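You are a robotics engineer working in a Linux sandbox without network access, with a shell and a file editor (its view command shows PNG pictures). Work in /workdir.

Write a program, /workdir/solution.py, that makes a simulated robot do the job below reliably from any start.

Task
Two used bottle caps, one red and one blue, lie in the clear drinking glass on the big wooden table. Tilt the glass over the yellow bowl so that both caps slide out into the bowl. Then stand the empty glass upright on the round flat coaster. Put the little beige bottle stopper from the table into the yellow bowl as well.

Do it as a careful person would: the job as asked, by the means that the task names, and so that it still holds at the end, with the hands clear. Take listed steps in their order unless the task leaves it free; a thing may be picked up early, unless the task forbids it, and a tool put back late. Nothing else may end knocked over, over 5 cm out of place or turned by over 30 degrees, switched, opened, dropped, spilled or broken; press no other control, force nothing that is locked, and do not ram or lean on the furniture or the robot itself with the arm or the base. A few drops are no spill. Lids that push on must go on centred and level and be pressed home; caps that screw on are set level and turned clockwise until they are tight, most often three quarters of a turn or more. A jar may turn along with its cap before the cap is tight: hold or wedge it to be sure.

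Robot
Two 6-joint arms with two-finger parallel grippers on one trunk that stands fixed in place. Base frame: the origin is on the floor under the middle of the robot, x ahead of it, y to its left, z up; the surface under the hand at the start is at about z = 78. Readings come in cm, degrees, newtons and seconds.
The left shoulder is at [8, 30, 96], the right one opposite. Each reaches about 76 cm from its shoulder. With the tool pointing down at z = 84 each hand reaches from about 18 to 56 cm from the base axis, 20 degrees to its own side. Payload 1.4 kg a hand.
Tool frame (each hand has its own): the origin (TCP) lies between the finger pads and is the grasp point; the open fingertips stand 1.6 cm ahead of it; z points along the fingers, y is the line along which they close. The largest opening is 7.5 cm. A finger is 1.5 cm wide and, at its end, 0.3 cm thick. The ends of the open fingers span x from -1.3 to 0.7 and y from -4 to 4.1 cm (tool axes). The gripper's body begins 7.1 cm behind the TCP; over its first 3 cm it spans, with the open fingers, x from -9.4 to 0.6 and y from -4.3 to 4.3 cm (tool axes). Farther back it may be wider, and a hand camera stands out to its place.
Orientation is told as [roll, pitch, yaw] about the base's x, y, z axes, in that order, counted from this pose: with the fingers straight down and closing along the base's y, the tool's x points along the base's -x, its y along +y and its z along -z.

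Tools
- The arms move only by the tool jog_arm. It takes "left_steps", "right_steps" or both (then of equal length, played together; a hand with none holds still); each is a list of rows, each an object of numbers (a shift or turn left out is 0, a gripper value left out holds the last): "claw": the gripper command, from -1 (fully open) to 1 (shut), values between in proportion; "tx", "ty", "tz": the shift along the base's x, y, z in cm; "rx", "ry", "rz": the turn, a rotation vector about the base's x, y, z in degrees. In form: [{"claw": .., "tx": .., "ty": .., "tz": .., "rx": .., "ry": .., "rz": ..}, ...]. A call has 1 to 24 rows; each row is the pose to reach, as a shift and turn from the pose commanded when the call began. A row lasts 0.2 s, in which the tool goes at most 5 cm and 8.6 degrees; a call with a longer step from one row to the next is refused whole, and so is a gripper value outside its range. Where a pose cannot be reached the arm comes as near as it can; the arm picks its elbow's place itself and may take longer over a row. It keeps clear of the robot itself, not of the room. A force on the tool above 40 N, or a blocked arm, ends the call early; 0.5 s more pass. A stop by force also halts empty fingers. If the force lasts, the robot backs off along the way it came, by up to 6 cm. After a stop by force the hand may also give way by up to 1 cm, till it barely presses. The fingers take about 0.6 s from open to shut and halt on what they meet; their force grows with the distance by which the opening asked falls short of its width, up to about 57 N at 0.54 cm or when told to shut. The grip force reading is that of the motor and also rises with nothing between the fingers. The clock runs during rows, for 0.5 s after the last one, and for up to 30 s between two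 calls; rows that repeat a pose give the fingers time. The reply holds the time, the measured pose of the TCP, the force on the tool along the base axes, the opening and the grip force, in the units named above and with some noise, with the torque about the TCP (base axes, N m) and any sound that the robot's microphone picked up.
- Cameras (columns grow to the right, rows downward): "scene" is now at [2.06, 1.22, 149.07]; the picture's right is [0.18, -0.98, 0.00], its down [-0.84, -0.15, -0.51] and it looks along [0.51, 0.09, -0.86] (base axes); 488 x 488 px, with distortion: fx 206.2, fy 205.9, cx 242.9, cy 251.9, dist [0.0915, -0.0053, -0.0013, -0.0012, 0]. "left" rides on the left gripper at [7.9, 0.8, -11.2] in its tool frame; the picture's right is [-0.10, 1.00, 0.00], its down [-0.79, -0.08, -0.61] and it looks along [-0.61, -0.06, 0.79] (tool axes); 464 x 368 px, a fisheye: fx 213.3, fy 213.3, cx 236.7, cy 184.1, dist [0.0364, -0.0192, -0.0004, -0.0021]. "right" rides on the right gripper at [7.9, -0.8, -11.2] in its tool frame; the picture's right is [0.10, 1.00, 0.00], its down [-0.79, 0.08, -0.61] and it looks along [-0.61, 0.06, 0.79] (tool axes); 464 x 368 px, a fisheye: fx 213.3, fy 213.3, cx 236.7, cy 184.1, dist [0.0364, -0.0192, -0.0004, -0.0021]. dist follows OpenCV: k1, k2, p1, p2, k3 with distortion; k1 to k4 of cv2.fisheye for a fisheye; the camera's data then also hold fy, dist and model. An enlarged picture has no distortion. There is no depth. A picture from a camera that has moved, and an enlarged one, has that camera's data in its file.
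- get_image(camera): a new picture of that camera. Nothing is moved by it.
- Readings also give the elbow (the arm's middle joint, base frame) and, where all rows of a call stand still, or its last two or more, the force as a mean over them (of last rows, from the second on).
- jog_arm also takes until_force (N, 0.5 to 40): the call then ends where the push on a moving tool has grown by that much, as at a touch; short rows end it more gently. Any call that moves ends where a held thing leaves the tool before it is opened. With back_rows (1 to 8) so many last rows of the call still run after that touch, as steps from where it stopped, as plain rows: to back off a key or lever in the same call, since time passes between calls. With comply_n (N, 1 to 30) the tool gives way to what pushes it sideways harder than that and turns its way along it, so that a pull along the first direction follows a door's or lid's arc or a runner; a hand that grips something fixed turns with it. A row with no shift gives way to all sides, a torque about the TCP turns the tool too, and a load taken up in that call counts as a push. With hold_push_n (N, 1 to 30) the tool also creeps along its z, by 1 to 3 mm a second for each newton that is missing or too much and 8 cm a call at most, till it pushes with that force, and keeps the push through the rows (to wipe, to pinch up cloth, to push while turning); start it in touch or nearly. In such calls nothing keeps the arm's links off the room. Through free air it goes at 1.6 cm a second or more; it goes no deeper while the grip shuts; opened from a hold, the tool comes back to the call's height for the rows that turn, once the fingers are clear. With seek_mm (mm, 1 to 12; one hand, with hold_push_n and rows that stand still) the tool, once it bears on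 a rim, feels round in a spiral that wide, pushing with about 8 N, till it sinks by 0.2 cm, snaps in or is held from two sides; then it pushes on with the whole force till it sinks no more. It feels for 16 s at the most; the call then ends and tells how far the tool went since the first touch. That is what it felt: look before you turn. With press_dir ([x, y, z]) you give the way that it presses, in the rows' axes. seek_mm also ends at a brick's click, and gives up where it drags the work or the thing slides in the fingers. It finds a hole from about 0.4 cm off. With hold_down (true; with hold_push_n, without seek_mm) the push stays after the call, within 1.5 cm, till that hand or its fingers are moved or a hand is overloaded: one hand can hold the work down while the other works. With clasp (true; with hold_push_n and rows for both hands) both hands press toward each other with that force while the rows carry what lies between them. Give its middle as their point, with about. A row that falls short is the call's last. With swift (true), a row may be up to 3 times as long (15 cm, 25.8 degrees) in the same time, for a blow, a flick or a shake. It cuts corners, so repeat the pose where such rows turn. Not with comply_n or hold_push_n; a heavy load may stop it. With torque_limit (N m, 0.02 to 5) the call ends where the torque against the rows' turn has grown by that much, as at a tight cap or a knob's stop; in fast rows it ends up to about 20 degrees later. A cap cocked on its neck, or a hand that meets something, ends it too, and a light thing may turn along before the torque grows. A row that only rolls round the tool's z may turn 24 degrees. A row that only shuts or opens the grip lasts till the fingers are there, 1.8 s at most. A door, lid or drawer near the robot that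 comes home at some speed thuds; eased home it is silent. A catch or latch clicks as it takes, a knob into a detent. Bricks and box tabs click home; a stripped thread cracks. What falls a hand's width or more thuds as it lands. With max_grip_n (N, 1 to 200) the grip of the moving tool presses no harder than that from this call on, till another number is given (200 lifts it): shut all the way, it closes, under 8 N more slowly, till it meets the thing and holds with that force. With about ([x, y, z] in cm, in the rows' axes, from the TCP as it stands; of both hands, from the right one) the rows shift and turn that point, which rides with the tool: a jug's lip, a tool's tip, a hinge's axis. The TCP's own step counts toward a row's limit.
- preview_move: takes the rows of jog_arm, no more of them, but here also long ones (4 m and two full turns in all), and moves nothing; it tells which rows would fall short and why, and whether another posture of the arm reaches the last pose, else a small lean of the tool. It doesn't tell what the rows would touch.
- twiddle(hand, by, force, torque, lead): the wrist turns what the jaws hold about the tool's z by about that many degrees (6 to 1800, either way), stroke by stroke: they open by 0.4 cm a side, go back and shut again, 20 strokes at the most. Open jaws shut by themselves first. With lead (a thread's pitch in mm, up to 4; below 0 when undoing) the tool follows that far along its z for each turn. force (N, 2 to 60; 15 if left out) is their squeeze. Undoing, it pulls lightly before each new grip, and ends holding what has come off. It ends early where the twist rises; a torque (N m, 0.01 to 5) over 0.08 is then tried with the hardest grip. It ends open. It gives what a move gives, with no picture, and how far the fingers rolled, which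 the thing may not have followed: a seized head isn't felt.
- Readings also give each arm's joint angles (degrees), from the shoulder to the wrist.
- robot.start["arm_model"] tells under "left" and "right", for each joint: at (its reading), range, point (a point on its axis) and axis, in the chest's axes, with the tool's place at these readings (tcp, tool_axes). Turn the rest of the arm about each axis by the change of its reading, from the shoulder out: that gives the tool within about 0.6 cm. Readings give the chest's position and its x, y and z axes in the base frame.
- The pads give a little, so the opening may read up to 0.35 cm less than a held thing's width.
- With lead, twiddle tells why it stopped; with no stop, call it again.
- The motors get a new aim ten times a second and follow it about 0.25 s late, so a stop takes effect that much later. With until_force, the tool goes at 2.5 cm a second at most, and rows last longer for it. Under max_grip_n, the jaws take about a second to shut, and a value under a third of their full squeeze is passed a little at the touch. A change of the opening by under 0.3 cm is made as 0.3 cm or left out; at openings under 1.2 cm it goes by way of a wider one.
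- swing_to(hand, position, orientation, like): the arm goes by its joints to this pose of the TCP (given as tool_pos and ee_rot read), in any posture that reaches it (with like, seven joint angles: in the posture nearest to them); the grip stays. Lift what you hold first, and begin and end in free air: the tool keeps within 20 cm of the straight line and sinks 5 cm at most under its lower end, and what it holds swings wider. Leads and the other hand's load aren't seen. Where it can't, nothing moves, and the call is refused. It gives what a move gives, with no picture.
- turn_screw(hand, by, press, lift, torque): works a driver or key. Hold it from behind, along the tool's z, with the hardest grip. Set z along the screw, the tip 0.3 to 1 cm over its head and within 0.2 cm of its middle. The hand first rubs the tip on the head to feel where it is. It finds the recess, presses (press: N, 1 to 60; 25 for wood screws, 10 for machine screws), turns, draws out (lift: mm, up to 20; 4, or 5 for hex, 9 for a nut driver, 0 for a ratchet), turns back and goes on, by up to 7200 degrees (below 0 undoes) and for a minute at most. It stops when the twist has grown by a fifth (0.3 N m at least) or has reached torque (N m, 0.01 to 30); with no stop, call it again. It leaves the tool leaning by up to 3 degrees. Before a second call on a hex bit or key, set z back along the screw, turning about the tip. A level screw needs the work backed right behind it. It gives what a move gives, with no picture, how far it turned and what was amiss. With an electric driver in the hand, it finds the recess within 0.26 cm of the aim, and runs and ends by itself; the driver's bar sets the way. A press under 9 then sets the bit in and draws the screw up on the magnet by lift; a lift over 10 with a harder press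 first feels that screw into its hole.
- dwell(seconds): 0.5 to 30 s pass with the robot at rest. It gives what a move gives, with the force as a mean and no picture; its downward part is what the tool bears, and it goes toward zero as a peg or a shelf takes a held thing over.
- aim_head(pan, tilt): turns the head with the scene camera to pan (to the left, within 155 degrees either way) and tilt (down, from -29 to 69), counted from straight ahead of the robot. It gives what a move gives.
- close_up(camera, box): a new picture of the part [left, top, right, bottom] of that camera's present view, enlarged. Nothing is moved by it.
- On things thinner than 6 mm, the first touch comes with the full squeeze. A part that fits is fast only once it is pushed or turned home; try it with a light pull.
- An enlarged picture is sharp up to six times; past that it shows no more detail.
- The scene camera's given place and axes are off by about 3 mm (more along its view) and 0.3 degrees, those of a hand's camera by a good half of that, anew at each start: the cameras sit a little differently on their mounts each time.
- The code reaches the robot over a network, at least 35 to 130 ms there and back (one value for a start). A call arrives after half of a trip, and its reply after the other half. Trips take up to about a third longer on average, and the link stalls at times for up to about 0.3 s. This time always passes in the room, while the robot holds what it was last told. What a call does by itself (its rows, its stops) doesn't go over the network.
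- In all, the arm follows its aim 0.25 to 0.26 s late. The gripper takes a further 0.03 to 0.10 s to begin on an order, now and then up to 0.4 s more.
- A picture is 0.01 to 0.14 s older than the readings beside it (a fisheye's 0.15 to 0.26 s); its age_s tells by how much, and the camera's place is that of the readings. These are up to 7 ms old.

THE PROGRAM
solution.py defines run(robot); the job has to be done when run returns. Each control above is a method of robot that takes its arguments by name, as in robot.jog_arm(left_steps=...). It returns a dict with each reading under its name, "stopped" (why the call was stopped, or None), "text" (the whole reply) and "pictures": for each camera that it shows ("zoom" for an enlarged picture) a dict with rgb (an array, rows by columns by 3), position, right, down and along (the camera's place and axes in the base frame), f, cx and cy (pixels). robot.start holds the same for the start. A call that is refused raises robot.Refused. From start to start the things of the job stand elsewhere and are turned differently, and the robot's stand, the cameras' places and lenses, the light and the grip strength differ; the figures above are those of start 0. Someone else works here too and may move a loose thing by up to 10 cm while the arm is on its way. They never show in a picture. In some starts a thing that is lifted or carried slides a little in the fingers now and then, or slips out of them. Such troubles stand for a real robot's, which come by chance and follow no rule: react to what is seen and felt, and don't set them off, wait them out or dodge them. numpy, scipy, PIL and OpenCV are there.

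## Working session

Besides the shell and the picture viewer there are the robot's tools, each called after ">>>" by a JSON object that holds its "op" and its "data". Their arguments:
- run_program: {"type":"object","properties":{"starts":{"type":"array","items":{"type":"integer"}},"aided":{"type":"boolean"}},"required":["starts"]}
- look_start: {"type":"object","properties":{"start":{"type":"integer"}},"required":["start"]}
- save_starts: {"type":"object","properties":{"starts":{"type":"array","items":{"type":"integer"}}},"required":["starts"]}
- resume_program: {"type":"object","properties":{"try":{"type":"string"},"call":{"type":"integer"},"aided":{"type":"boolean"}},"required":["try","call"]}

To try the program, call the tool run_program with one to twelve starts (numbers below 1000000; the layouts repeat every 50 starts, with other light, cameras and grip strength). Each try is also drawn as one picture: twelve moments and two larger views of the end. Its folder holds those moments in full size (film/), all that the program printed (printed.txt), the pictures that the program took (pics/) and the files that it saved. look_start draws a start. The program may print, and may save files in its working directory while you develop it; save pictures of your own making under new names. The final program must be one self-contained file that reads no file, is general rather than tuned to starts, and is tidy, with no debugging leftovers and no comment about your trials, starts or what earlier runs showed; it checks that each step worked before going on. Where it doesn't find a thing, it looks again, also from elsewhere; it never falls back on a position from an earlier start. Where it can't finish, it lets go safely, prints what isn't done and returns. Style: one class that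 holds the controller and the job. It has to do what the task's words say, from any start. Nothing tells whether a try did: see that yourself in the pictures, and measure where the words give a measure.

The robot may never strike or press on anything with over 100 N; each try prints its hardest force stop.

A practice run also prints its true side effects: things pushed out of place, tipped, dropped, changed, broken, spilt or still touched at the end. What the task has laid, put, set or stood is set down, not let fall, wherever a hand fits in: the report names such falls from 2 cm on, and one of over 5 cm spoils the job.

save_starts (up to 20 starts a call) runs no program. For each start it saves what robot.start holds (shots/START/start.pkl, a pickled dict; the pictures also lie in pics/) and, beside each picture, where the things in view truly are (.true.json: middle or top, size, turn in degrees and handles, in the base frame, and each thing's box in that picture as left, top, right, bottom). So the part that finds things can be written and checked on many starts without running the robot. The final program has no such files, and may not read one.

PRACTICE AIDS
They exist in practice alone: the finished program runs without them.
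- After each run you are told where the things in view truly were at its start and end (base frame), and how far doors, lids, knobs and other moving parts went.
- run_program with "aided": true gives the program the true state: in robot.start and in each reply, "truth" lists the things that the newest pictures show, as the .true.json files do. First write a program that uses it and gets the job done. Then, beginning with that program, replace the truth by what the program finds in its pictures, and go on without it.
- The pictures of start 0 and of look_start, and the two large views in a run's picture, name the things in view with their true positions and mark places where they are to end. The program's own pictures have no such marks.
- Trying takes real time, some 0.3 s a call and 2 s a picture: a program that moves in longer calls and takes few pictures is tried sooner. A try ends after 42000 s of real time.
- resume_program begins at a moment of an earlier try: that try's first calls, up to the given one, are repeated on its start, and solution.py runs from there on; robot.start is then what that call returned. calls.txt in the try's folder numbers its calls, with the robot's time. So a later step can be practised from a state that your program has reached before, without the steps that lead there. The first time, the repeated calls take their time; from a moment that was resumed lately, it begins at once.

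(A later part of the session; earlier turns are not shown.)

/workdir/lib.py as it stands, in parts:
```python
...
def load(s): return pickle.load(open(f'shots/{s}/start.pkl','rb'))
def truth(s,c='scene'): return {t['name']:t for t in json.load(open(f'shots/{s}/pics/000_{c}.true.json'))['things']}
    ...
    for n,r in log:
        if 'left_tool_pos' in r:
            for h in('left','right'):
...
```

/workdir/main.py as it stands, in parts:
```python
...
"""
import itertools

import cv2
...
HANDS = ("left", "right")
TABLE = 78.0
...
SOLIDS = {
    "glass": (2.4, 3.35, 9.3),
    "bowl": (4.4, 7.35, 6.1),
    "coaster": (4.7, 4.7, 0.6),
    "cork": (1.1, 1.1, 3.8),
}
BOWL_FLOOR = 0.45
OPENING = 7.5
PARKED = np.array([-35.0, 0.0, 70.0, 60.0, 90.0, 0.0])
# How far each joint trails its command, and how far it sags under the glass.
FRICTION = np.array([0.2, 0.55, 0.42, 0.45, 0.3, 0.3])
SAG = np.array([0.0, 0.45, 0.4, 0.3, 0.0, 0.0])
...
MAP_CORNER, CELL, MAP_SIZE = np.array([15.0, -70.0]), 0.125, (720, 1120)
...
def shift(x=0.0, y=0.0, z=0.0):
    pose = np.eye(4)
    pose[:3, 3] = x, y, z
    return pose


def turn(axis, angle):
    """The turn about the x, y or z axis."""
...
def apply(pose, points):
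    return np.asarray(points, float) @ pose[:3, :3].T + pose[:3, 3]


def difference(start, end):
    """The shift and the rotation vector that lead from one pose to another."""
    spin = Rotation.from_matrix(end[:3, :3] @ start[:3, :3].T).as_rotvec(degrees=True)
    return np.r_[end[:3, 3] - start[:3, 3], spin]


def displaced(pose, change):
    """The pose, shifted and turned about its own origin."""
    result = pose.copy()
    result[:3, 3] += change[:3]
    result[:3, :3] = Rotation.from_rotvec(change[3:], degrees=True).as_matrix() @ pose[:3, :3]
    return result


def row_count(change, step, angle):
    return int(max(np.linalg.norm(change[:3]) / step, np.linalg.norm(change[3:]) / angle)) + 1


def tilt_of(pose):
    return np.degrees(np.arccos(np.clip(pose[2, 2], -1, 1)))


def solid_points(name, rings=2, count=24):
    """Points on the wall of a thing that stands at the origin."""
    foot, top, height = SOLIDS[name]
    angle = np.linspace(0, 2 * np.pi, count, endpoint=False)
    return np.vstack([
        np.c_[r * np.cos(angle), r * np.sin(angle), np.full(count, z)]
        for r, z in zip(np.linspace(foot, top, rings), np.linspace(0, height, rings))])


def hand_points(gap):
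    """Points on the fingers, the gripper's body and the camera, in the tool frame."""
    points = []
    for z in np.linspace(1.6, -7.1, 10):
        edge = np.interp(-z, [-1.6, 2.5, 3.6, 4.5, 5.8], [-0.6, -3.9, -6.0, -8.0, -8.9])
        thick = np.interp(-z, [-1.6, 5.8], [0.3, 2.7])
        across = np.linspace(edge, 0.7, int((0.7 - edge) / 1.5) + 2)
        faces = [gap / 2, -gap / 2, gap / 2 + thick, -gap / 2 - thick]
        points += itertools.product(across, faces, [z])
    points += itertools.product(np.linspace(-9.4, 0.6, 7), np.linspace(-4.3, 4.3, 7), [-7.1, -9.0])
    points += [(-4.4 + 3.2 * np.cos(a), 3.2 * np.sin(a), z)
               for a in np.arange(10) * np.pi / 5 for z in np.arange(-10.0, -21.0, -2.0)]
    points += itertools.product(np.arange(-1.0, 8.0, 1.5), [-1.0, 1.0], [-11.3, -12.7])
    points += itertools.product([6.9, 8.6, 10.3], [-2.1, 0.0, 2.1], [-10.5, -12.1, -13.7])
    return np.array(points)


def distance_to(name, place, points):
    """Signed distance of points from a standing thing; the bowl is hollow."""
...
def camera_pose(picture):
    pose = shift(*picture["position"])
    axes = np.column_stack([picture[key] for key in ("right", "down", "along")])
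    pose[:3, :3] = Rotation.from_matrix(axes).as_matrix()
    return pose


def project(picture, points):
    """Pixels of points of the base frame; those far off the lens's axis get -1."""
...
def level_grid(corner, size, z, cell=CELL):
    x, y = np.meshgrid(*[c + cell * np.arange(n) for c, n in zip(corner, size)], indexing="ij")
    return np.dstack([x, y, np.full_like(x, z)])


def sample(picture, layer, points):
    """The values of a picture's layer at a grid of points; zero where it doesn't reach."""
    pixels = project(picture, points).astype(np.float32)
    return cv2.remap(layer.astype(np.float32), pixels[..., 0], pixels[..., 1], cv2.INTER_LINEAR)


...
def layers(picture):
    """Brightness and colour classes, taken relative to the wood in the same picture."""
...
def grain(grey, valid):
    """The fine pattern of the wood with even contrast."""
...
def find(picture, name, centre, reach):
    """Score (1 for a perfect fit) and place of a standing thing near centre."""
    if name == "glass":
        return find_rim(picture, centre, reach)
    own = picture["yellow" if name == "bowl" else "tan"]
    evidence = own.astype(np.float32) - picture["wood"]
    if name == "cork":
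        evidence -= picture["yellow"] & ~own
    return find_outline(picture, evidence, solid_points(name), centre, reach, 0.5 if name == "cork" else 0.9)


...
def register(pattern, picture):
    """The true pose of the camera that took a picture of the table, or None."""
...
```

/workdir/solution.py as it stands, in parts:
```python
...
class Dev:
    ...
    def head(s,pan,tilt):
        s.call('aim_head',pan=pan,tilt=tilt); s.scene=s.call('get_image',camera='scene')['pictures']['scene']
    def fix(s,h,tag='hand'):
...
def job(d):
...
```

```bash
cd /workdir; python3 - <<'E'
s=open('main.py').read()
s=s.replace('''    own = picture["yellow" if name == "bowl" else "tan"]
    evidence = own.astype(np.float32) - picture["wood"]
    if name == "cork":
        evidence -= picture["yellow"] & ~own
''','''    own = picture["yellow" if name == "bowl" else "tan"]
    evidence = 2 * own.astype(np.float32) - (picture["wood"] | picture["tan"] | picture["yellow"])
''')
s=s.replace('''BOWL_FLOOR = 0.45
''','''BOWL_FLOOR = 0.45
# The least score at which a thing counts as found.
FOUND = {"glass": 0.33, "bowl": 0.42, "coaster": 0.5, "cork": 0.55}
''')
s+='''

def upright_hold(pitch, height, ahead):
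    """The pose in the tool frame of a standing thing that a hand takes from behind.

    The fingers point down by pitch, and the thing's axis passes `ahead` of the TCP at `height`.
    """
    return np.linalg.inv(shift(z=height) @ turn("y", 90 + pitch) @ shift(z=-ahead))


# The ways to hold a thing, the best first.
HOLDS = {
    "glass": [upright_hold(33, 4.2, 0.5), upright_hold(40, 3.6, 0.9), upright_hold(27, 5.5, 0.4)],
    "cork": [upright_hold(pitch, 2.5, 0.3) for pitch in (65, 55, 78, 45, 36)],
}


class Job:
    """The controller of the two arms, and the job done with it."""

    def __init__(self, robot):
        self.robot = robot
        self.state = robot.start
        self.arm = {hand: self.measure_arm(hand) for hand in HANDS}
        self.command = {hand: self.joints(hand) for hand in HANDS}
        self.heading = {hand: np.zeros(6) for hand in HANDS}
        self.trim = {hand: np.zeros(6) for hand in HANDS}
        self.error = {hand: np.zeros(6) for hand in HANDS}
        self.held = {hand: None for hand in HANDS}
        self.hold = {hand: np.eye(4) for hand in HANDS}
        self.width = {hand: 0.0 for hand in HANDS}
        self.places = {}
        self.view = None
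        self.pattern = None
        self.caps_poured = False
        self.cork_put = False

    # ------------------------------------------------------------ kinematics

    def measure_arm(self, hand):
        """Link lengths and joint ranges, from the arm's model."""
        model = self.state["arm_model"][hand]
        at = np.delete(model["at"], 2)
        base, shoulder, elbow, wrist, swivel, roll = np.delete(model["point"], 2, axis=0)
        pointing = np.array(model["axis"][6])
        centre = roll + pointing * ((swivel - roll) @ pointing)
        forearm = wrist - elbow
        return {
            "side": 1 if hand == "left" else -1,
            "base": np.r_[base[:2], shoulder[2]] + self.state["chest position"],
            "lengths": [np.linalg.norm((shoulder - base)[:2]), np.linalg.norm(elbow - shoulder),
                        np.linalg.norm(forearm), np.linalg.norm(centre - wrist)],
            "bend": at[1] + at[2] - np.degrees(np.arctan2(np.linalg.norm(forearm[:2]), forearm[2])),
            "tool": np.array(model["tool_axes"]) @ (model["tcp"] - centre),
            "range": np.delete(model["range"], 2, axis=0).T,
        }

    def chain(self, hand, q):
        """The poses of the elbow, the two wrist joints and the tool at these joint angles."""
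        arm = self.arm[hand]
        offset, upper, fore, link = arm["lengths"]
        elbow = (shift(*arm["base"]) @ turn("z", -arm["side"] * q[0]) @ shift(offset)
                 @ turn("y", q[1]) @ shift(z=upper))
        wrist = elbow @ turn("y", q[2] - arm["bend"]) @ shift(z=fore)
        swivel = wrist @ turn("y", q[3] + arm["bend"]) @ shift(z=link)
        tool = (swivel @ turn("x", arm["side"] * (90 - q[4])) @ turn("z", -arm["side"] * q[5])
                @ shift(*arm["tool"]))
        return elbow, wrist, swivel, tool

    def pose_at(self, hand, q):
        """Where the tool truly is when the joints read q."""
        return displaced(self.chain(hand, q)[3], self.error[hand])

    def solve(self, hand, pose, margin=0.5):
        """The joint readings that bring the tool truly to pose, or None."""
        arm = self.arm[hand]
        offset, upper, fore, link = arm["lengths"]
        pose = displaced(pose, -self.error[hand])
        centre = apply(pose, -arm["tool"]) - arm["base"]
        azimuth = np.degrees(np.arctan2(centre[1], centre[0]))
        m = turn("z", -azimuth) @ pose
        pitch = (np.arctan2(m[0, 2], m[2, 2]) + np.pi / 4) % (2 * np.pi) - np.pi / 4
        out = np.hypot(*centre[:2]) - offset - link * np.sin(pitch)
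        up = centre[2] - link * np.cos(pitch)
        cosine = (out ** 2 + up ** 2 - upper ** 2 - fore ** 2) / (2 * upper * fore)
        if abs(cosine) > np.cos(np.radians(6 + 3 * margin)):
            return None
        fold = np.arccos(cosine)
        q2 = np.degrees(np.arctan2(out, up) - np.arctan2(fore * np.sin(fold), upper + fore * cosine))
        q3 = np.degrees(fold) + arm["bend"]
        q = np.array([-arm["side"] * azimuth, q2, q3, np.degrees(pitch) - q2 - q3,
                      90 + arm["side"] * np.degrees(np.arcsin(np.clip(m[1, 2], -1, 1))),
                      -arm["side"] * np.degrees(np.arctan2(m[1, 0], m[1, 1]))])
        return q if self.leeway(hand, q) >= margin else None

    def leeway(self, hand, q):
        low, high = self.arm[hand]["range"]
        return min((q - low).min(), (high - q).min())

    def joints(self, hand):
        return np.delete(self.state[hand + "_joint angles"], 2)

    def read_pose(self, hand):
        roll, pitch, yaw = self.state[hand + "_ee_rot"]
        return (shift(*self.state[hand + "_tool_pos"]) @ turn("z", yaw) @ turn("y", pitch)
                @ turn("x", roll) @ turn("y", 180))

    def pose(self, hand):
        return displaced(self.read_pose(hand), self.error[hand])

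    def gap(self, hand):
        return self.state[hand + "_finger_gap"]

    # ------------------------------------------------------------ motion

    def jog(self, hand, commands, gap=None, **options):
        """Send joint angles as rows of tool poses; a stop or a lost load ends the step."""
        for first in range(0, len(commands), 24):
            part = commands[first:first + 24]
            start = self.chain(hand, self.command[hand])[3]
            rows = []
            for q in part:
                change = difference(start, self.chain(hand, q)[3])
                rows.append(dict(zip(("tx", "ty", "tz", "rx", "ry", "rz"), change.tolist())))
                if gap is not None:
                    rows[-1]["claw"] = float(1 - 2 * gap / OPENING)
            self.state = self.robot.jog_arm(**{hand + "_steps": rows}, **options)
            self.command[hand] = part[-1]
            astray = abs(self.joints(hand) - part[-1]).max() > 8
            if self.state["stopped"] or astray:
                self.command[hand] = self.joints(hand)
                self.heading[hand], self.trim[hand] = np.zeros(6), np.zeros(6)
            if self.held[hand] and self.gap(hand) < self.width[hand] - 0.9:
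                name, self.held[hand] = self.held[hand], None
                raise RuntimeError(f"the {name} slipped out of the {hand} hand")
            if self.state["stopped"] or astray:
                raise RuntimeError(f"the {hand} arm was held up: {self.state['stopped'] or 'it left its path'}")

    def follow(self, hand, path, gap=None):
        """Go through joint readings, leading each joint by its friction and sag."""
        low, high = self.arm[hand]["range"]
        lead = self.trim[hand] + SAG * (self.held[hand] == "glass")
        last, commands = self.joints(hand), []
        for q in path:
            moving = abs(q - last) > 0.12
            self.heading[hand] = np.where(moving, np.sign(q - last), self.heading[hand])
            last = np.where(moving, q, last)
            commands.append(np.clip(q + lead + FRICTION * self.heading[hand], low + 0.2, high - 0.2))
        rows, previous = [], self.command[hand]
        for q in commands:
            change = difference(self.chain(hand, previous)[3], self.chain(hand, q)[3])
            count = row_count(change, 4.4, 7.6)
            rows += list(np.linspace(previous, q, count + 1)[1:])
            previous = q
        self.jog(hand, rows + rows[-1:], gap)

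    def through_poses(self, hand, poses, gap=None):
        path = [self.solve(hand, pose) for pose in poses]
        if any(q is None for q in path):
            raise RuntimeError(f"a pose is out of the {hand} arm's reach")
        self.follow(hand, path, gap)

    def line(self, hand, goal, step=1.5, gap=None):
        """Move the tool on a straight line."""
        start = self.pose(hand)
        change = difference(start, goal)
        shares = np.linspace(0, 1, row_count(change, step, 3 * step) + 1)[1:]
        self.through_poses(hand, [displaced(start, change * s) for s in shares], gap)

    def settle(self, hand, goal, tolerance):
        """Take out what friction has left between the readings and the goal."""
        for _ in range(4):
            miss = difference(self.pose(hand), goal)
            target = self.solve(hand, goal)
            if target is None or (np.linalg.norm(miss[:3]) < tolerance and np.linalg.norm(miss[3:]) < 1.5):
                return
            short = target - self.joints(hand)
            self.trim[hand] = np.clip(self.trim[hand] + 0.8 * short * (abs(short) > 0.12), -1.2, 1.2)
            self.follow(hand, [target])

    def align(self, hand, goal, tolerance=0.2):
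        """Bring the tool to a pose near by, going by the hand's camera."""
        self.sight(hand)
        miss = difference(self.pose(hand), goal)
        if np.linalg.norm(miss[:3]) > 0.5 or np.linalg.norm(miss[3:]) > 2:
            self.line(hand, goal, 0.8)
        self.settle(hand, goal, tolerance)

    def arc(self, hand, start, goal):
        """A path by the joints that stays clear of the things and above the bowl's rim."""
        ends = min(self.headroom(hand, q) for q in (start, goal))
        samples = [self.chain(hand, q)[3] for q in np.linspace(start, goal, 13)]
        count = sum(row_count(12 * difference(a, b), 2.6, 5) for a, b in zip(samples, samples[1:])) // 12
        shares = (1 - np.cos(np.linspace(0, np.pi, count + 3)[1:])) / 2
        for rise in range(0, 25, 4):
            path = [start + (goal - start) * s + np.array([0, -rise, 0, 0, 0, 0]) * np.sin(np.pi * s)
                    for s in shares]
            if min(self.headroom(hand, q) for q in path) >= min(ends - 0.3, 2.0):
                break
        return path

    def travel(self, hand, goal, gap=None):
        """Go by the joints to a pose in free air."""
        target = self.solve(hand, goal)
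        if target is None:
            raise RuntimeError(f"a pose is out of the {hand} arm's reach")
        self.trim[hand] = np.zeros(6)
        self.follow(hand, self.arc(hand, self.joints(hand), target), gap)

    def rise(self, hand):
        """Lift the hand and its load above the things, drawing back where the reach ends."""
        pose = self.pose(hand)
        lift = TABLE + SOLIDS["bowl"][2] + 2.5 - apply(pose, self.load_points(hand))[:, 2].min()
        if lift > 0.5:
            inward = self.arm[hand]["base"][:2] - pose[:2, 3]
            for back in (0, 2, 4, 7):
                goal = shift(*inward * back / np.linalg.norm(inward), lift) @ pose
                if self.solve(hand, goal, 1.5) is not None:
                    return self.line(hand, goal, 1.2)

    def park(self, hand):
        """Take the arm out of the head camera's view of the table."""
        if abs(self.joints(hand) - PARKED).max() > 5:
            if self.places:
                self.rise(hand)
            self.trim[hand] = np.zeros(6)
            self.follow(hand, self.arc(hand, self.joints(hand), PARKED))

    def set_fingers(self, hand, gap, **options):
        self.jog(hand, [self.command[hand]] * 3, gap, **options)

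    # ------------------------------------------------------------ clearance

    def load_points(self, hand):
        """Points on the hand and on what it holds, in the tool frame."""
        if not self.held[hand]:
            return hand_points(OPENING)
        return np.vstack([hand_points(round(self.width[hand], 1)),
                          apply(self.hold[hand], solid_points(self.held[hand], 6, 16))])

    def clearance(self, points, without=()):
        """The least distance of points from the things on the table."""
        return min([distance_to(name, place, points).min()
                    for name, place in self.places.items() if name not in without] + [20.0])

    def headroom(self, hand, q):
        points = apply(self.pose_at(hand, q), self.load_points(hand))
        return min(self.clearance(points, [self.held[hand]]), points[:, 2].min() - TABLE - SOLIDS["bowl"][2])

    # ------------------------------------------------------------ seeing

    def prepared(self, picture):
        return dict(picture, pose=camera_pose(picture), **layers(picture))

    def close_up(self, centre, radius):
        """An enlarged picture of the head camera that shows a place and so much around it."""
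        corners = [np.array(centre) + [x, y, 0] for x in (-radius, radius) for y in (-radius, radius)]
        pixels = project(self.view, corners)
        rows, columns = self.view["rgb"].shape[:2]
        side = int(np.clip(np.ptp(pixels, axis=0).max(), 60, min(rows, columns)))
        middle = (pixels.min(axis=0) + pixels.max(axis=0)) / 2
        left, top = np.clip(middle - side / 2, 0, [columns - side, rows - side]).astype(int).tolist()
        reply = self.robot.close_up(camera="scene", box=[left, top, left + side, top + side])
        return self.prepared(reply["pictures"]["zoom"])

    def survey(self):
        """With the arms out of the way, map the table's grain and find the things."""
        for hand in HANDS:
            self.park(hand)
        if self.view is None:
            self.state = self.robot.aim_head(pan=0, tilt=55)
            self.view = self.prepared(self.robot.get_image(camera="scene")["pictures"]["scene"])
        centres = [np.array([52.0, y, TABLE]) for y in (32, 0, -32)]
        pictures = [self.close_up(centre, 23) for centre in centres]
        grid = level_grid(MAP_CORNER, MAP_SIZE, TABLE)
        seen = [sample(p, cv2.erode(p["wood"].astype(np.uint8), np.ones((5, 5))), grid) > 0.99 for p in pictures]
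        total = sum(grain(sample(p, p["grey"], grid), valid) for p, valid in zip(pictures, seen))
        self.pattern = (total / np.maximum(sum(seen), 1)).astype(np.float32)
        self.places = {}
        for name in SOLIDS:
            if name not in self.held.values():
                score, place = max((find(p, name, c, 32) for p, c in zip(pictures, centres)), key=lambda f: f[0])
                if score > FOUND[name]:
                    self.places[name] = place

    def sight(self, hand):
        """Take a picture with the hand's camera and learn from it where the hand truly is."""
        picture = self.prepared(self.robot.get_image(camera=hand)["pictures"][hand])
        read = self.read_pose(hand)
        mount = np.linalg.inv(read) @ picture["pose"]
        picture["pose"] = self.pose(hand) @ mount
        found = register(self.pattern, picture)
        picture["sure"] = False
        if found is not None:
            error = difference(read, found @ np.linalg.inv(mount))
            if np.linalg.norm(error[:3]) < 4 and np.linalg.norm(error[3:]) < 14:
                self.error[hand] = error
                picture.update(pose=found, sure=True)
        return picture

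    def look(self, hand, name):
        """Where a thing is now, by the hand's camera or else the head's; None if neither sees it."""
        last = self.places[name]
        picture = self.sight(hand)
        if picture["sure"] and name != "glass":
            score, place = find(picture, name, last, 12)
            if score > FOUND[name]:
                return place
        score, place = find(self.close_up(last + [0, 0, SOLIDS[name][2]], 14), name, last, 12)
        return place if score > FOUND[name] else None

    def has_moved(self, hand, name, tolerance):
        """Look for a thing again and note its place; tell whether a new plan is needed."""
        place = self.look(hand, name)
        if place is None:
            self.survey()
            self.require(name)
            return True
        moved = np.linalg.norm(place[:2] - self.places[name][:2]) > tolerance
        self.places[name] = place
        return moved

    def require(self, *names):
        missing = [name for name in names if name not in self.places]
        if missing:
            raise RuntimeError("not found: " + ", ".join(missing))

    # ------------------------------------------------------------ taking and putting

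    def plan(self, hand, name, place, holds):
        """The best way to have the hand at a thing that stands at place.

        Gives the thing's frame, whose x points away from the hand, and the hold; or None.
        """
        outward = place[:2] - self.arm[hand]["base"][:2]
        bearing = np.degrees(np.arctan2(outward[1], outward[0]))
        points = hand_points(OPENING if name == "glass" else 4.6)
        best, least = None, np.inf
        for (rank, hold), swing in itertools.product(enumerate(holds), range(-90, 91, 6)):
            frame = shift(*place) @ turn("z", bearing + swing)
            poses = [frame @ shift(*way) @ np.linalg.inv(hold) for way in WAYS[name].values()]
            if 1.2 * rank + abs(swing) / 25 >= least or any(self.solve(hand, p, 3) is None for p in poses):
                continue
            room = min(self.clearance(apply(p, points), [name, "coaster"]) for p in poses)
            cost = 1.2 * rank + abs(swing) / 25 + 2.5 * max(0.0, 3.0 - room)
            if room > 0.6 and cost < least:
                best, least = (frame, hold), cost
        return best

    def take(self, hand, name):
        """Grip a thing and lift it, following it if it is moved meanwhile."""
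        opening, force, narrowest, widest = GRIPS[name]
        for _ in range(8):
            choice = self.plan(hand, name, self.places[name], HOLDS[name])
            if choice is None:
                raise RuntimeError(f"the {hand} hand finds no way to the {name}")
            frame, hold = choice

            def station(way):
                frame[:3, 3] = self.places[name]
                return frame @ shift(*WAYS[name][way]) @ np.linalg.inv(hold)

            self.travel(hand, station("above"), opening)
            if self.has_moved(hand, name, 1.0):
                continue
            self.line(hand, station("before"))
            if self.has_moved(hand, name, 1.0):
                self.rise(hand)
                continue
            self.line(hand, station("near"), 1.0)
            self.align(hand, station("near"))
            self.line(hand, station("at"), 0.7)
            self.align(hand, station("at"), 0.25)
            self.set_fingers(hand, 0.0, max_grip_n=force)
            self.state = self.robot.dwell(seconds=0.5)
            if not narrowest < self.gap(hand) < widest:
                self.set_fingers(hand, opening)
                self.line(hand, station("before"), 1.0)
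                raise RuntimeError(f"the {hand} hand missed the {name}")
            self.hold[hand] = np.linalg.inv(self.pose(hand)) @ frame
            self.hold[hand][1, 3] = 0.0
            self.held[hand], self.width[hand] = name, self.gap(hand)
            del self.places[name]
            return self.rise(hand)
        raise RuntimeError(f"the {name} doesn't stay where it was seen")

    def put(self, hand, spot, target=None):
        """Set the held thing down at spot(), which may depend on where target is seen."""
        name = self.held[hand]
        for _ in range(8):
            choice = self.plan(hand, name, spot(), [self.hold[hand]])
            if choice is None:
                return False
            frame = choice[0]

            def station(way):
                frame[:3, 3] = spot()
                return frame @ shift(*WAYS[name][way]) @ np.linalg.inv(self.hold[hand])

            self.travel(hand, station("above"))
            if target and self.has_moved(hand, target, 1.0):
                continue
            self.line(hand, station("over"))
            self.align(hand, station("over"), 0.3)
            self.touch_down(hand, station("at"))
            resting = self.pose(hand)
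            self.held[hand] = None
            self.places[name] = frame[:3, 3].copy()
            self.set_fingers(hand, GRIPS[name][0])
            self.line(hand, shift(*frame[:3, :3] @ WAYS[name]["before"]) @ resting, 1.0)
            self.rise(hand)
            return True
        raise RuntimeError(f"the {target} doesn't stay where it was seen")

    def touch_down(self, hand, rest):
        """Lower the held thing in small steps until the hand no longer follows."""
        heights = [self.pose(hand)[2, 3] - rest[2, 3]]
        for aim in np.arange(heights[0] - 0.3, -2.5, -0.3):
            self.through_poses(hand, [shift(z=aim) @ rest])
            heights.append(self.pose(hand)[2, 3] - rest[2, 3])
            behind = heights[-1] - aim
            stalled = len(heights) > 2 and heights[-3] - heights[-1] < 0.22
            if stalled and behind > (0.4 if heights[-1] < 0.5 else 1.0):
                break
        self.through_poses(hand, [shift(z=heights[-1]) @ rest])

    def free_spots(self, name):
        """Places between the arms with room for a thing, the roomiest and most central first."""
        spots = [np.array([x, y, TABLE]) for x in np.arange(41.0, 60.0, 3) for y in np.arange(-15.0, 16.0, 3)]
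        room = [min(self.clearance(spot + solid_points(name)), 6.0) for spot in spots]
        order = np.argsort([np.linalg.norm(s[:2] - [49, 0]) / 5 - r for s, r in zip(spots, room)])
        return [spots[k] for k in order if room[k] > 1.5]

    def carry(self, name, spot, target):
        """Bring a thing to spot(), by way of the table where one arm can't reach both places."""
        for _ in range(4):
            hand = next((h for h in HANDS if self.held[h] == name), None)
            if hand is None:
                hand = self.hand_for(name, spot())
                self.take(hand, name)
            if self.put(hand, spot, target):
                return
            self.pass_over(hand)
        raise RuntimeError(f"neither hand brings the {name} to the {target}")

    def hand_for(self, name, goal):
        """The hand nearest to the goal among those that reach the thing."""
        self.require(name)
        for hand in sorted(HANDS, key=lambda h: np.linalg.norm(goal[:2] - self.arm[h]["base"][:2])):
            if self.plan(hand, name, self.places[name], HOLDS[name]):
                self.park(HANDS[1 - HANDS.index(hand)])
                return hand
        raise RuntimeError(f"the {name} is out of reach")

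    def pass_over(self, hand):
        """Stand the held thing where the other hand can take it."""
        name, other = self.held[hand], HANDS[1 - HANDS.index(hand)]
        for spot in self.free_spots(name):
            if self.plan(other, name, spot, HOLDS[name][:1]) and self.put(hand, lambda: spot):
                return self.survey()
        raise RuntimeError(f"no room to pass the {name} to the {other} hand")

    # ------------------------------------------------------------ pouring

    def pour_pose(self, hand, side, azimuth, tilt, above=0.0):
        """The tool's pose with the glass tilted over the bowl, as low as the hand allows.

        The glass tips towards azimuth, over the point of its lip that lies `side` degrees round
        from the one farthest from the hand.
        """
        _, radius, height = SOLIDS["glass"]
        lip = self.hold[hand] @ turn("z", side) @ shift(radius, 0, height)
        pose = (shift(*self.places["bowl"]) @ turn("z", azimuth) @ shift(-POUR_LEAD)
                @ turn("y", tilt) @ np.linalg.inv(lip))
        points = apply(pose, self.load_points(hand))
        floor = np.full(len(points), TABLE + above)
        for name, place in self.places.items():
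            near = np.linalg.norm(points[:, :2] - place[:2], axis=1) < SOLIDS[name][1] + 1.8
            floor[near] = np.maximum(floor[near], place[2] + SOLIDS[name][2])
        return shift(z=(floor + 1.4 - points[:, 2]).max()) @ pose

    def plan_pour(self, hand, deepest):
        """The side and azimuth of the lowest pour that the arm can do to this tilt, or None."""
        start, options = self.joints(hand), []
        for side, azimuth in itertools.product(range(-70, 71, 10), range(0, 360, 10)):
            path = []
            for tilt in (deepest, 98, 84, POUR_START):
                pose = self.pour_pose(hand, side, azimuth, tilt, 7.0 * (tilt == POUR_START))
                q = self.solve(hand, pose, 3)
                if q is None:
                    break
                links = np.array([link[:3, 3] for link in self.chain(hand, q)[:3]])
                if min(self.clearance(links), links[:, 2].min() - TABLE) < 6.5:
                    break
                path.append((q, apply(pose @ self.hold[hand], [0, 0, SOLIDS["glass"][2]])[2]))
            else:
                leeway = min(min(self.leeway(hand, q), (q[2] - self.arm[hand]["bend"] - 6) / 3) for q, _ in path)
                cost = (path[1][1] + 0.25 * max(0.0, 10 - leeway) + (abs(side) / 50) ** 3
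                        + abs(path[-1][0] - start).max() / 60)
                options.append((cost, side, azimuth, [q for q, _ in path[::-1]]))
        for _, side, azimuth, path in sorted(options, key=lambda option: option[0])[:12]:
            on_the_way = [tilt_of(self.pose_at(hand, q) @ self.hold[hand]) for q in np.linspace(start, path[0], 12)]
            if max(on_the_way) < POUR_START + 6 and self.allowed(hand, [start] + path):
                return side, azimuth
        return None

    def allowed(self, hand, corners):
        """Whether the robot would follow this path by the joints without falling short."""
        start = self.chain(hand, self.command[hand])[3]
        path = [q for a, b in zip(corners, corners[1:]) for q in np.linspace(a, b, 6)[1:]]
        rows = [dict(zip(("tx", "ty", "tz", "rx", "ry", "rz"), difference(start, self.chain(hand, q)[3]).tolist()))
                for q in path]
        return "fall short" not in self.robot.preview_move(**{hand + "_steps": rows})["text"]

    def caps_in_glass(self, hand, picture):
        """Whether the hand's camera shows a cap in the lower part of the held glass."""
        foot, _, _ = SOLIDS["glass"]
        lower = solid_points("glass", 4)[:72]
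        outline = cv2.convexHull(project(picture, apply(self.pose(hand) @ self.hold[hand], lower)).astype(np.int32))
        inside = cv2.fillConvexPoly(np.zeros(picture["red"].shape, np.uint8), outline, 1) > 0
        return max((picture[colour] & inside).sum() for colour in ("red", "blue")) > 60

    def pour(self):
        """Tilt the glass over the bowl, farther each time, until it is empty."""
        self.require("bowl")
        hand = next((h for h in HANDS if self.held[h] == "glass"), None)
        if hand is None:
            hand = self.hand_for("glass", self.places["bowl"])
            self.take(hand, "glass")
        tilts = [112, 124, 135]
        for _ in range(10):
            for deepest in (tilts[0], tilts[0] - 6):
                choice = self.plan_pour(hand, deepest)
                if choice:
                    break
            else:
                self.pass_over(hand)
                return self.pour()
            self.travel(hand, self.pour_pose(hand, *choice, POUR_START, 7.0))
            if self.has_moved(hand, "bowl", 1.5):
                continue
            self.line(hand, self.pour_pose(hand, *choice, 74), 1.0)
            self.align(hand, self.pour_pose(hand, *choice, 74), 0.4)
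            down = [self.pour_pose(hand, *choice, tilt) for tilt in np.arange(76, deepest + 1, 1.5)]
            self.through_poses(hand, down)
            self.state = self.robot.dwell(seconds=1.0)
            self.through_poses(hand, down[::-3] + [self.pour_pose(hand, *choice, 72)])
            self.line(hand, self.pour_pose(hand, *choice, POUR_START, 7.0))
            if not self.caps_in_glass(hand, self.sight(hand)):
                self.caps_poured = True
                return
            tilts = tilts[1:] or tilts
        raise RuntimeError("a cap stays in the glass")

    # ------------------------------------------------------------ the job

    def on_coaster(self):
        return self.places["coaster"] + [0, 0, SOLIDS["coaster"][2]]

    def in_bowl(self):
        return self.places["bowl"] + [0, 0, BOWL_FLOOR]

    def run(self):
        self.survey()
        self.pour()
        self.carry("glass", self.on_coaster, "coaster")
        self.survey()
        self.carry("cork", self.in_bowl, "bowl")
        self.survey()


def run(robot):
    Job(robot).run()
'''
s=s.replace('''

class Job:''','''# Stations of the hand about a thing's place, as (ahead, left, up) from where it grips.
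WAYS = {
    "glass": {"above": (-9, 0, 10), "before": (-9.5, 0, 3), "back": (-6.5, 0, 2), "near": (-3.5, 0, 1),
              "over": (0, 0, 2.5), "lifted": (-1, 0, 8), "at": (0, 0, 0)},
    "cork": {"above": (-2, 0, 11), "before": (0, 0, 6.5), "near": (0, 0, 3.5), "over": (0, 0, 2.2),
             "at": (0, 0, 0)},
}
# Opening before the grip, its force, and the widths between which the thing is in the fingers.
GRIPS = {"glass": (OPENING, 40, 5.0, 6.9), "cork": (4.6, 20, 1.5, 2.7)}
# The tilt at which the caps still lie safe, and how far short of the bowl's middle the lip stays.
POUR_START, POUR_LEAD = 65, 3.0


class Job:''')
s=s.replace('''def hand_points(gap):''','''@functools.lru_cache(maxsize=None)
def hand_points(gap):''').replace("import itertools\n","import functools\nimport itertools\n")
s=s.replace('''def solid_points(name''','''@functools.lru_cache(maxsize=None)
def solid_points(name''')
open('main.py','w').write(s)
E
cat > devwrap.py <<'E'


import pickle as _pk, traceback as _tb
_out=open('trace.txt','w')
def _f(a):
    if isinstance(a,np.ndarray):
        if a.shape==(4,4): return 'P'+str(a[:3,3].round(2).tolist())
        return str(a.round(2).tolist()) if a.size<8 else 'arr'
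    if isinstance(a,(tuple,list)): return '('+','.join(_f(x) for x in a[:6])+')'
    if isinstance(a,dict): return 'pic' if 'rgb' in a else '{'+','.join(k+':'+_f(v) for k,v in a.items())+'}'
    if isinstance(a,(float,np.floating)): return f'{a:.2f}'
    return 'fn' if callable(a) else str(a)
class _Rec:
    def __init__(s,r): s._r=r; s.start=r.start; s.Refused=r.Refused; s.log=[('start',r.start,r.start)]; s.st=r.start; s.T={}; s.job=None
    def __getattr__(s,n):
        def call(**k):
            r=getattr(s._r,n)(**k)
            if 'left_tool_pos' in r: s.st=r
            r2=dict(r); r2['args']=k
            if s.job is not None: r2['job']=_pk.loads(_pk.dumps({a:getattr(s.job,a) for a in('error','held','hold','places','width')}))
            s.log.append((k.get('camera',n) if n=='get_image' else n,r2,s.st))
            ex=[l for l in r['text'].split('\n') if 'reach' in l or 'sound' in l or 'short' in l or 'heard' in l]
            if r.get('stopped') or (ex and n!='preview_move') or 'short' in r['text']: print(len(s.log)-1,'!!',n,r.get('stopped'),ex,file=_out)
            for t in r.get('truth',[]):
                o=s.T.get(t['name']); 
                if 'cap' in t['name'] or 'bread' in t['name']: continue
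                if o is None or np.linalg.norm(np.subtract(o,t['centre']))>0.4: print(len(s.log)-1,'   truth',t['name'],t['centre'],t.get('tilt'),file=_out); s.T[t['name']]=t['centre']
            return r
        return call
def run(robot):
    rec=_Rec(robot); job=Job(rec); rec.job=job
    def wrap(o,n,extra=None,pre=False):
        fn=getattr(o,n) if o is job else o[n]
        def w(*a,**k):
            if pre: print(len(rec.log)-1,'>>',n,*[_f(x) for x in a],file=_out)
            r=fn(*a,**k)
            if not pre or extra: print(len(rec.log)-1,'  ',n,*[_f(x) for x in a],'->',_f(r),extra(a,r) if extra else '',file=_out)
            return r
        if o is job: setattr(o,n,w)
        else: o[n]=w
    for n in TRACE_PRE:
        if hasattr(job,n): wrap(job,n,pre=True)
    wrap(job,'survey',lambda a,r:_f(job.places),True)
    wrap(job,'sight',lambda a,r:f"{r['sure']} {_f(job.error[a[0]])} gap {job.gap(a[0])}")
    wrap(job,'align',lambda a,r:_f(difference(a[1],job.pose(a[0]))))
    wrap(job,'touch_down',lambda a,r:_f(difference(a[1],job.pose(a[0]))))
    for n in TRACE_POST:
        if hasattr(job,n): wrap(job,n)
    for n in TRACE_FN:
        if n in globals(): wrap(globals(),n)
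    try: job.run()
    except Exception: _tb.print_exc(file=_out); print(_tb.format_exc()[-400:])
    finally: _out.flush(); _pk.dump(rec.log,open('log.pkl','wb'))
TRACE_PRE=['take','put','pour','pass_over','recover']
TRACE_POST=['plan_pour','caps_in_glass','look','caps_in_bowl','glass_stands','check_hold']
TRACE_FN=['find']
E
cat > mk.sh <<'E'
cat main.py devwrap.py > solution.py
E
sh mk.sh
cat > t8.py <<'E'
import time,types
from main import *
from lib import load,truth
np.set_printoptions(linewidth=200,suppress=True,precision=1)
for s in range(30):
    st=load(s); T={}
    for c in('left','right','scene'): T.update(truth(s,c))
    J=Job(types.SimpleNamespace(start=st)); J.allowed=lambda *a:True
    J.places={n:np.r_[T[m]['centre'][:2],78] for n,m in(('glass','ribbed glass'),('bowl','enamel bowl'),('coaster','cork coaster'),('cork','cork'))}
    def pl(h,n,p,H):
        c=J.plan(h,n,p,H)
        if c is None: return '-'
        o=p[:2]-J.arm[h]['base'][:2]; sw=(np.degrees(np.arctan2(c[0][1,0],c[0][0,0])-np.arctan2(o[1],o[0]))+180)%360-180
        return f"{[i for i,x in enumerate(H) if x is c[1]][0]}/{sw:.0f}"
    t=time.time(); out=[pl('left','glass',J.places['glass'],HOLDS['glass'])]
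    c=J.plan('left','glass',J.places['glass'],HOLDS['glass']); q=J.solve('left',shift(z=9)@c[0]@np.linalg.inv(c[1]))
    J.state=dict(st); J.state['left_joint angles']=np.insert(q,2,0); del J.places['glass']; J.held['left']='glass'; J.hold['left']=c[1]; J.width['left']=6.0
    ch=J.plan_pour('left',112); out.append(ch)
    if ch: P=J.pour_pose('left',*ch,98); out+= [J.solve('left',P).round(),round(apply(P@c[1]@turn('z',ch[0]),[3.35,0,9.3])[2]-78,1)]
    out+=['coaster',pl('left','glass',J.on_coaster(),[c[1]]),pl('right','glass',J.on_coaster(),HOLDS['glass'][:1]),'cork',pl('left','cork',J.places['cork'],HOLDS['cork'])]
    del J.places['cork']; out+=[pl('left','cork',J.in_bowl(),[H]) for H in HOLDS['cork']]
    print(s,*out,round(time.time()-t,1))
E
python3 t8.py
```

```text
0 0/0 (-30, 270) [ 19.  55.  63.  46. 138. -71.] 7.5 coaster - 0/0 cork 0/0 0/0 0/0 - - - 0.2
1 0/6 (30, 80) [-9. 53. 67. 44. 42. 71.] 7.5 coaster 0/6 0/0 cork 0/0 0/0 0/0 - - - 0.2
2 0/12 (30, 80) [-6. 51. 70. 40. 43. 75.] 7.5 coaster - 0/0 cork 0/0 0/0 0/0 - - - 0.2
3 0/54 (10, 90) [ 0. 41. 84. 43. 49. 92.] 7.4 coaster 0/0 0/0 cork 0/0 0/0 0/0 0/0 - - 0.3
4 0/12 (30, 70) [ 6. 58. 58. 43. 44. 79.] 7.5 coaster - 0/0 cork 1/18 0/0 0/0 - - - 0.2
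5 0/0 (40, 80) [ 0. 61. 56. 26. 45. 87.] 8.3 coaster - 0/0 cork 0/0 - 0/0 - - - 0.2
6 0/0 (-30, 270) [ 20.  55.  62.  48. 138. -70.] 7.5 coaster 0/0 0/0 cork 0/0 0/0 0/0 - - - 0.2
7 0/36 (60, 80) [-0. 68. 50.  0. 44. 93.] 9.5 coaster - 0/0 cork 0/0 - - - - - 0.2
8 0/6 (40, 80) [ 5. 58. 62. 19. 48. 92.] 8.3 coaster - 0/0 cork 0/0 - 0/0 - - - 0.2
9 0/42 (10, 70) [14. 47. 73. 54. 48. 84.] 7.4 coaster - 0/0 cork 0/0 0/0 0/0 0/0 - - 0.3
10 0/0 (-30, 280) [ 24.  42.  86.  53. 140. -48.] 7.5 coaster 0/0 0/0 cork 0/-36 0/0 0/0 0/0 - - 0.3
11 0/-30 (-30, 280) [  5.  57.  59.  43. 137. -77.] 7.5 coaster - 0/0 cork 0/0 0/0 0/0 - - - 0.2
12 0/18 (30, 80) [ 7. 57. 62. 31. 49. 92.] 7.5 coaster - 0/0 cork 0/0 - 0/0 - - - 0.2
13 0/30 (30, 80) [-11.  49.  74.  43.  42.  69.] 7.5 coaster - 0/0 cork 0/0 0/0 0/0 - - - 0.2
14 0/0 (-30, 280) [  4.  50.  72.  36. 136. -78.] 7.5 coaster 0/0 0/0 cork 0/0 0/0 0/0 - - - 0.2
15 0/-12 (-30, 270) [  9.  60.  55.  39. 134. -85.] 7.5 coaster - 0/0 cork 1/0 - 0/0 - - - 0.2
16 0/-30 (-40, 250) [ 29.  55.  66.  21. 135. -87.] 8.3 coaster - 0/0 cork 0/0 - 0/0 - - - 0.2
17 0/0 (40, 90) [-13.  59.  58.  29.  43.  83.] 8.3 coaster - 0/0 cork 0/0 - 0/0 - - - 0.2
18 0/30 (30, 70) [ 3. 58. 57. 46. 43. 74.] 7.5 coaster 0/0 0/0 cork 0/0 0/0 0/0 - - - 0.2
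19 0/0 (-30, 290) [  1.  56.  61.  49. 138. -69.] 7.5 coaster 0/0 0/0 cork 0/0 0/0 0/0 - - - 0.2
20 0/0 (-40, 270) [ 10.  63.  51.  29. 135. -86.] 8.3 coaster - 0/0 cork 0/0 - - - - - 0.2
21 0/0 (40, 80) [-2. 66. 44. 34. 43. 84.] 8.3 coaster 0/0 0/0 cork 0/0 - - - - - 0.2
22 2/0 (-30, 290) [ 25.  30. 103.  53. 135. -38.] 7.5 coaster 0/0 0/0 cork 0/0 0/0 0/0 0/0 - - 0.4
23 1/0 (-20, 270) [ 10.  53.  68.  47. 140. -80.] 7.5 coaster 0/0 0/0 cork 0/0 0/0 0/0 - - - 0.2
24 0/0 (-30, 290) [ 23.  32. 103.  56. 139. -35.] 7.5 coaster 0/0 0/-18 cork 2/-66 0/0 0/0 0/0 - - 0.3
25 0/18 (30, 50) [ 6. 38. 93. 50. 40. 49.] 7.5 coaster - 0/0 cork 0/0 0/0 0/0 0/0 - - 0.3
26 0/-24 (-30, 260) [ 17.  52.  69.  31. 133. -87.] 7.5 coaster 0/0 0/0 cork 0/0 0/0 0/0 - - - 0.2
27 0/0 (-60, 270) [ 17.  68.  50.   5. 142. -87.] 9.5 coaster 0/0 0/0 cork 0/0 - - - - - 0.2
28 0/18 (20, 70) [-9. 33. 98. 53. 45. 55.] 7.5 coaster 0/0 0/0 cork 0/0 0/0 0/0 0/0 - - 0.3
29 0/0 (-40, 270) [  8.  58.  61.  23. 134. -88.] 8.3 coaster - 0/0 cork 0/0 - 0/0 - - - 0.2
```

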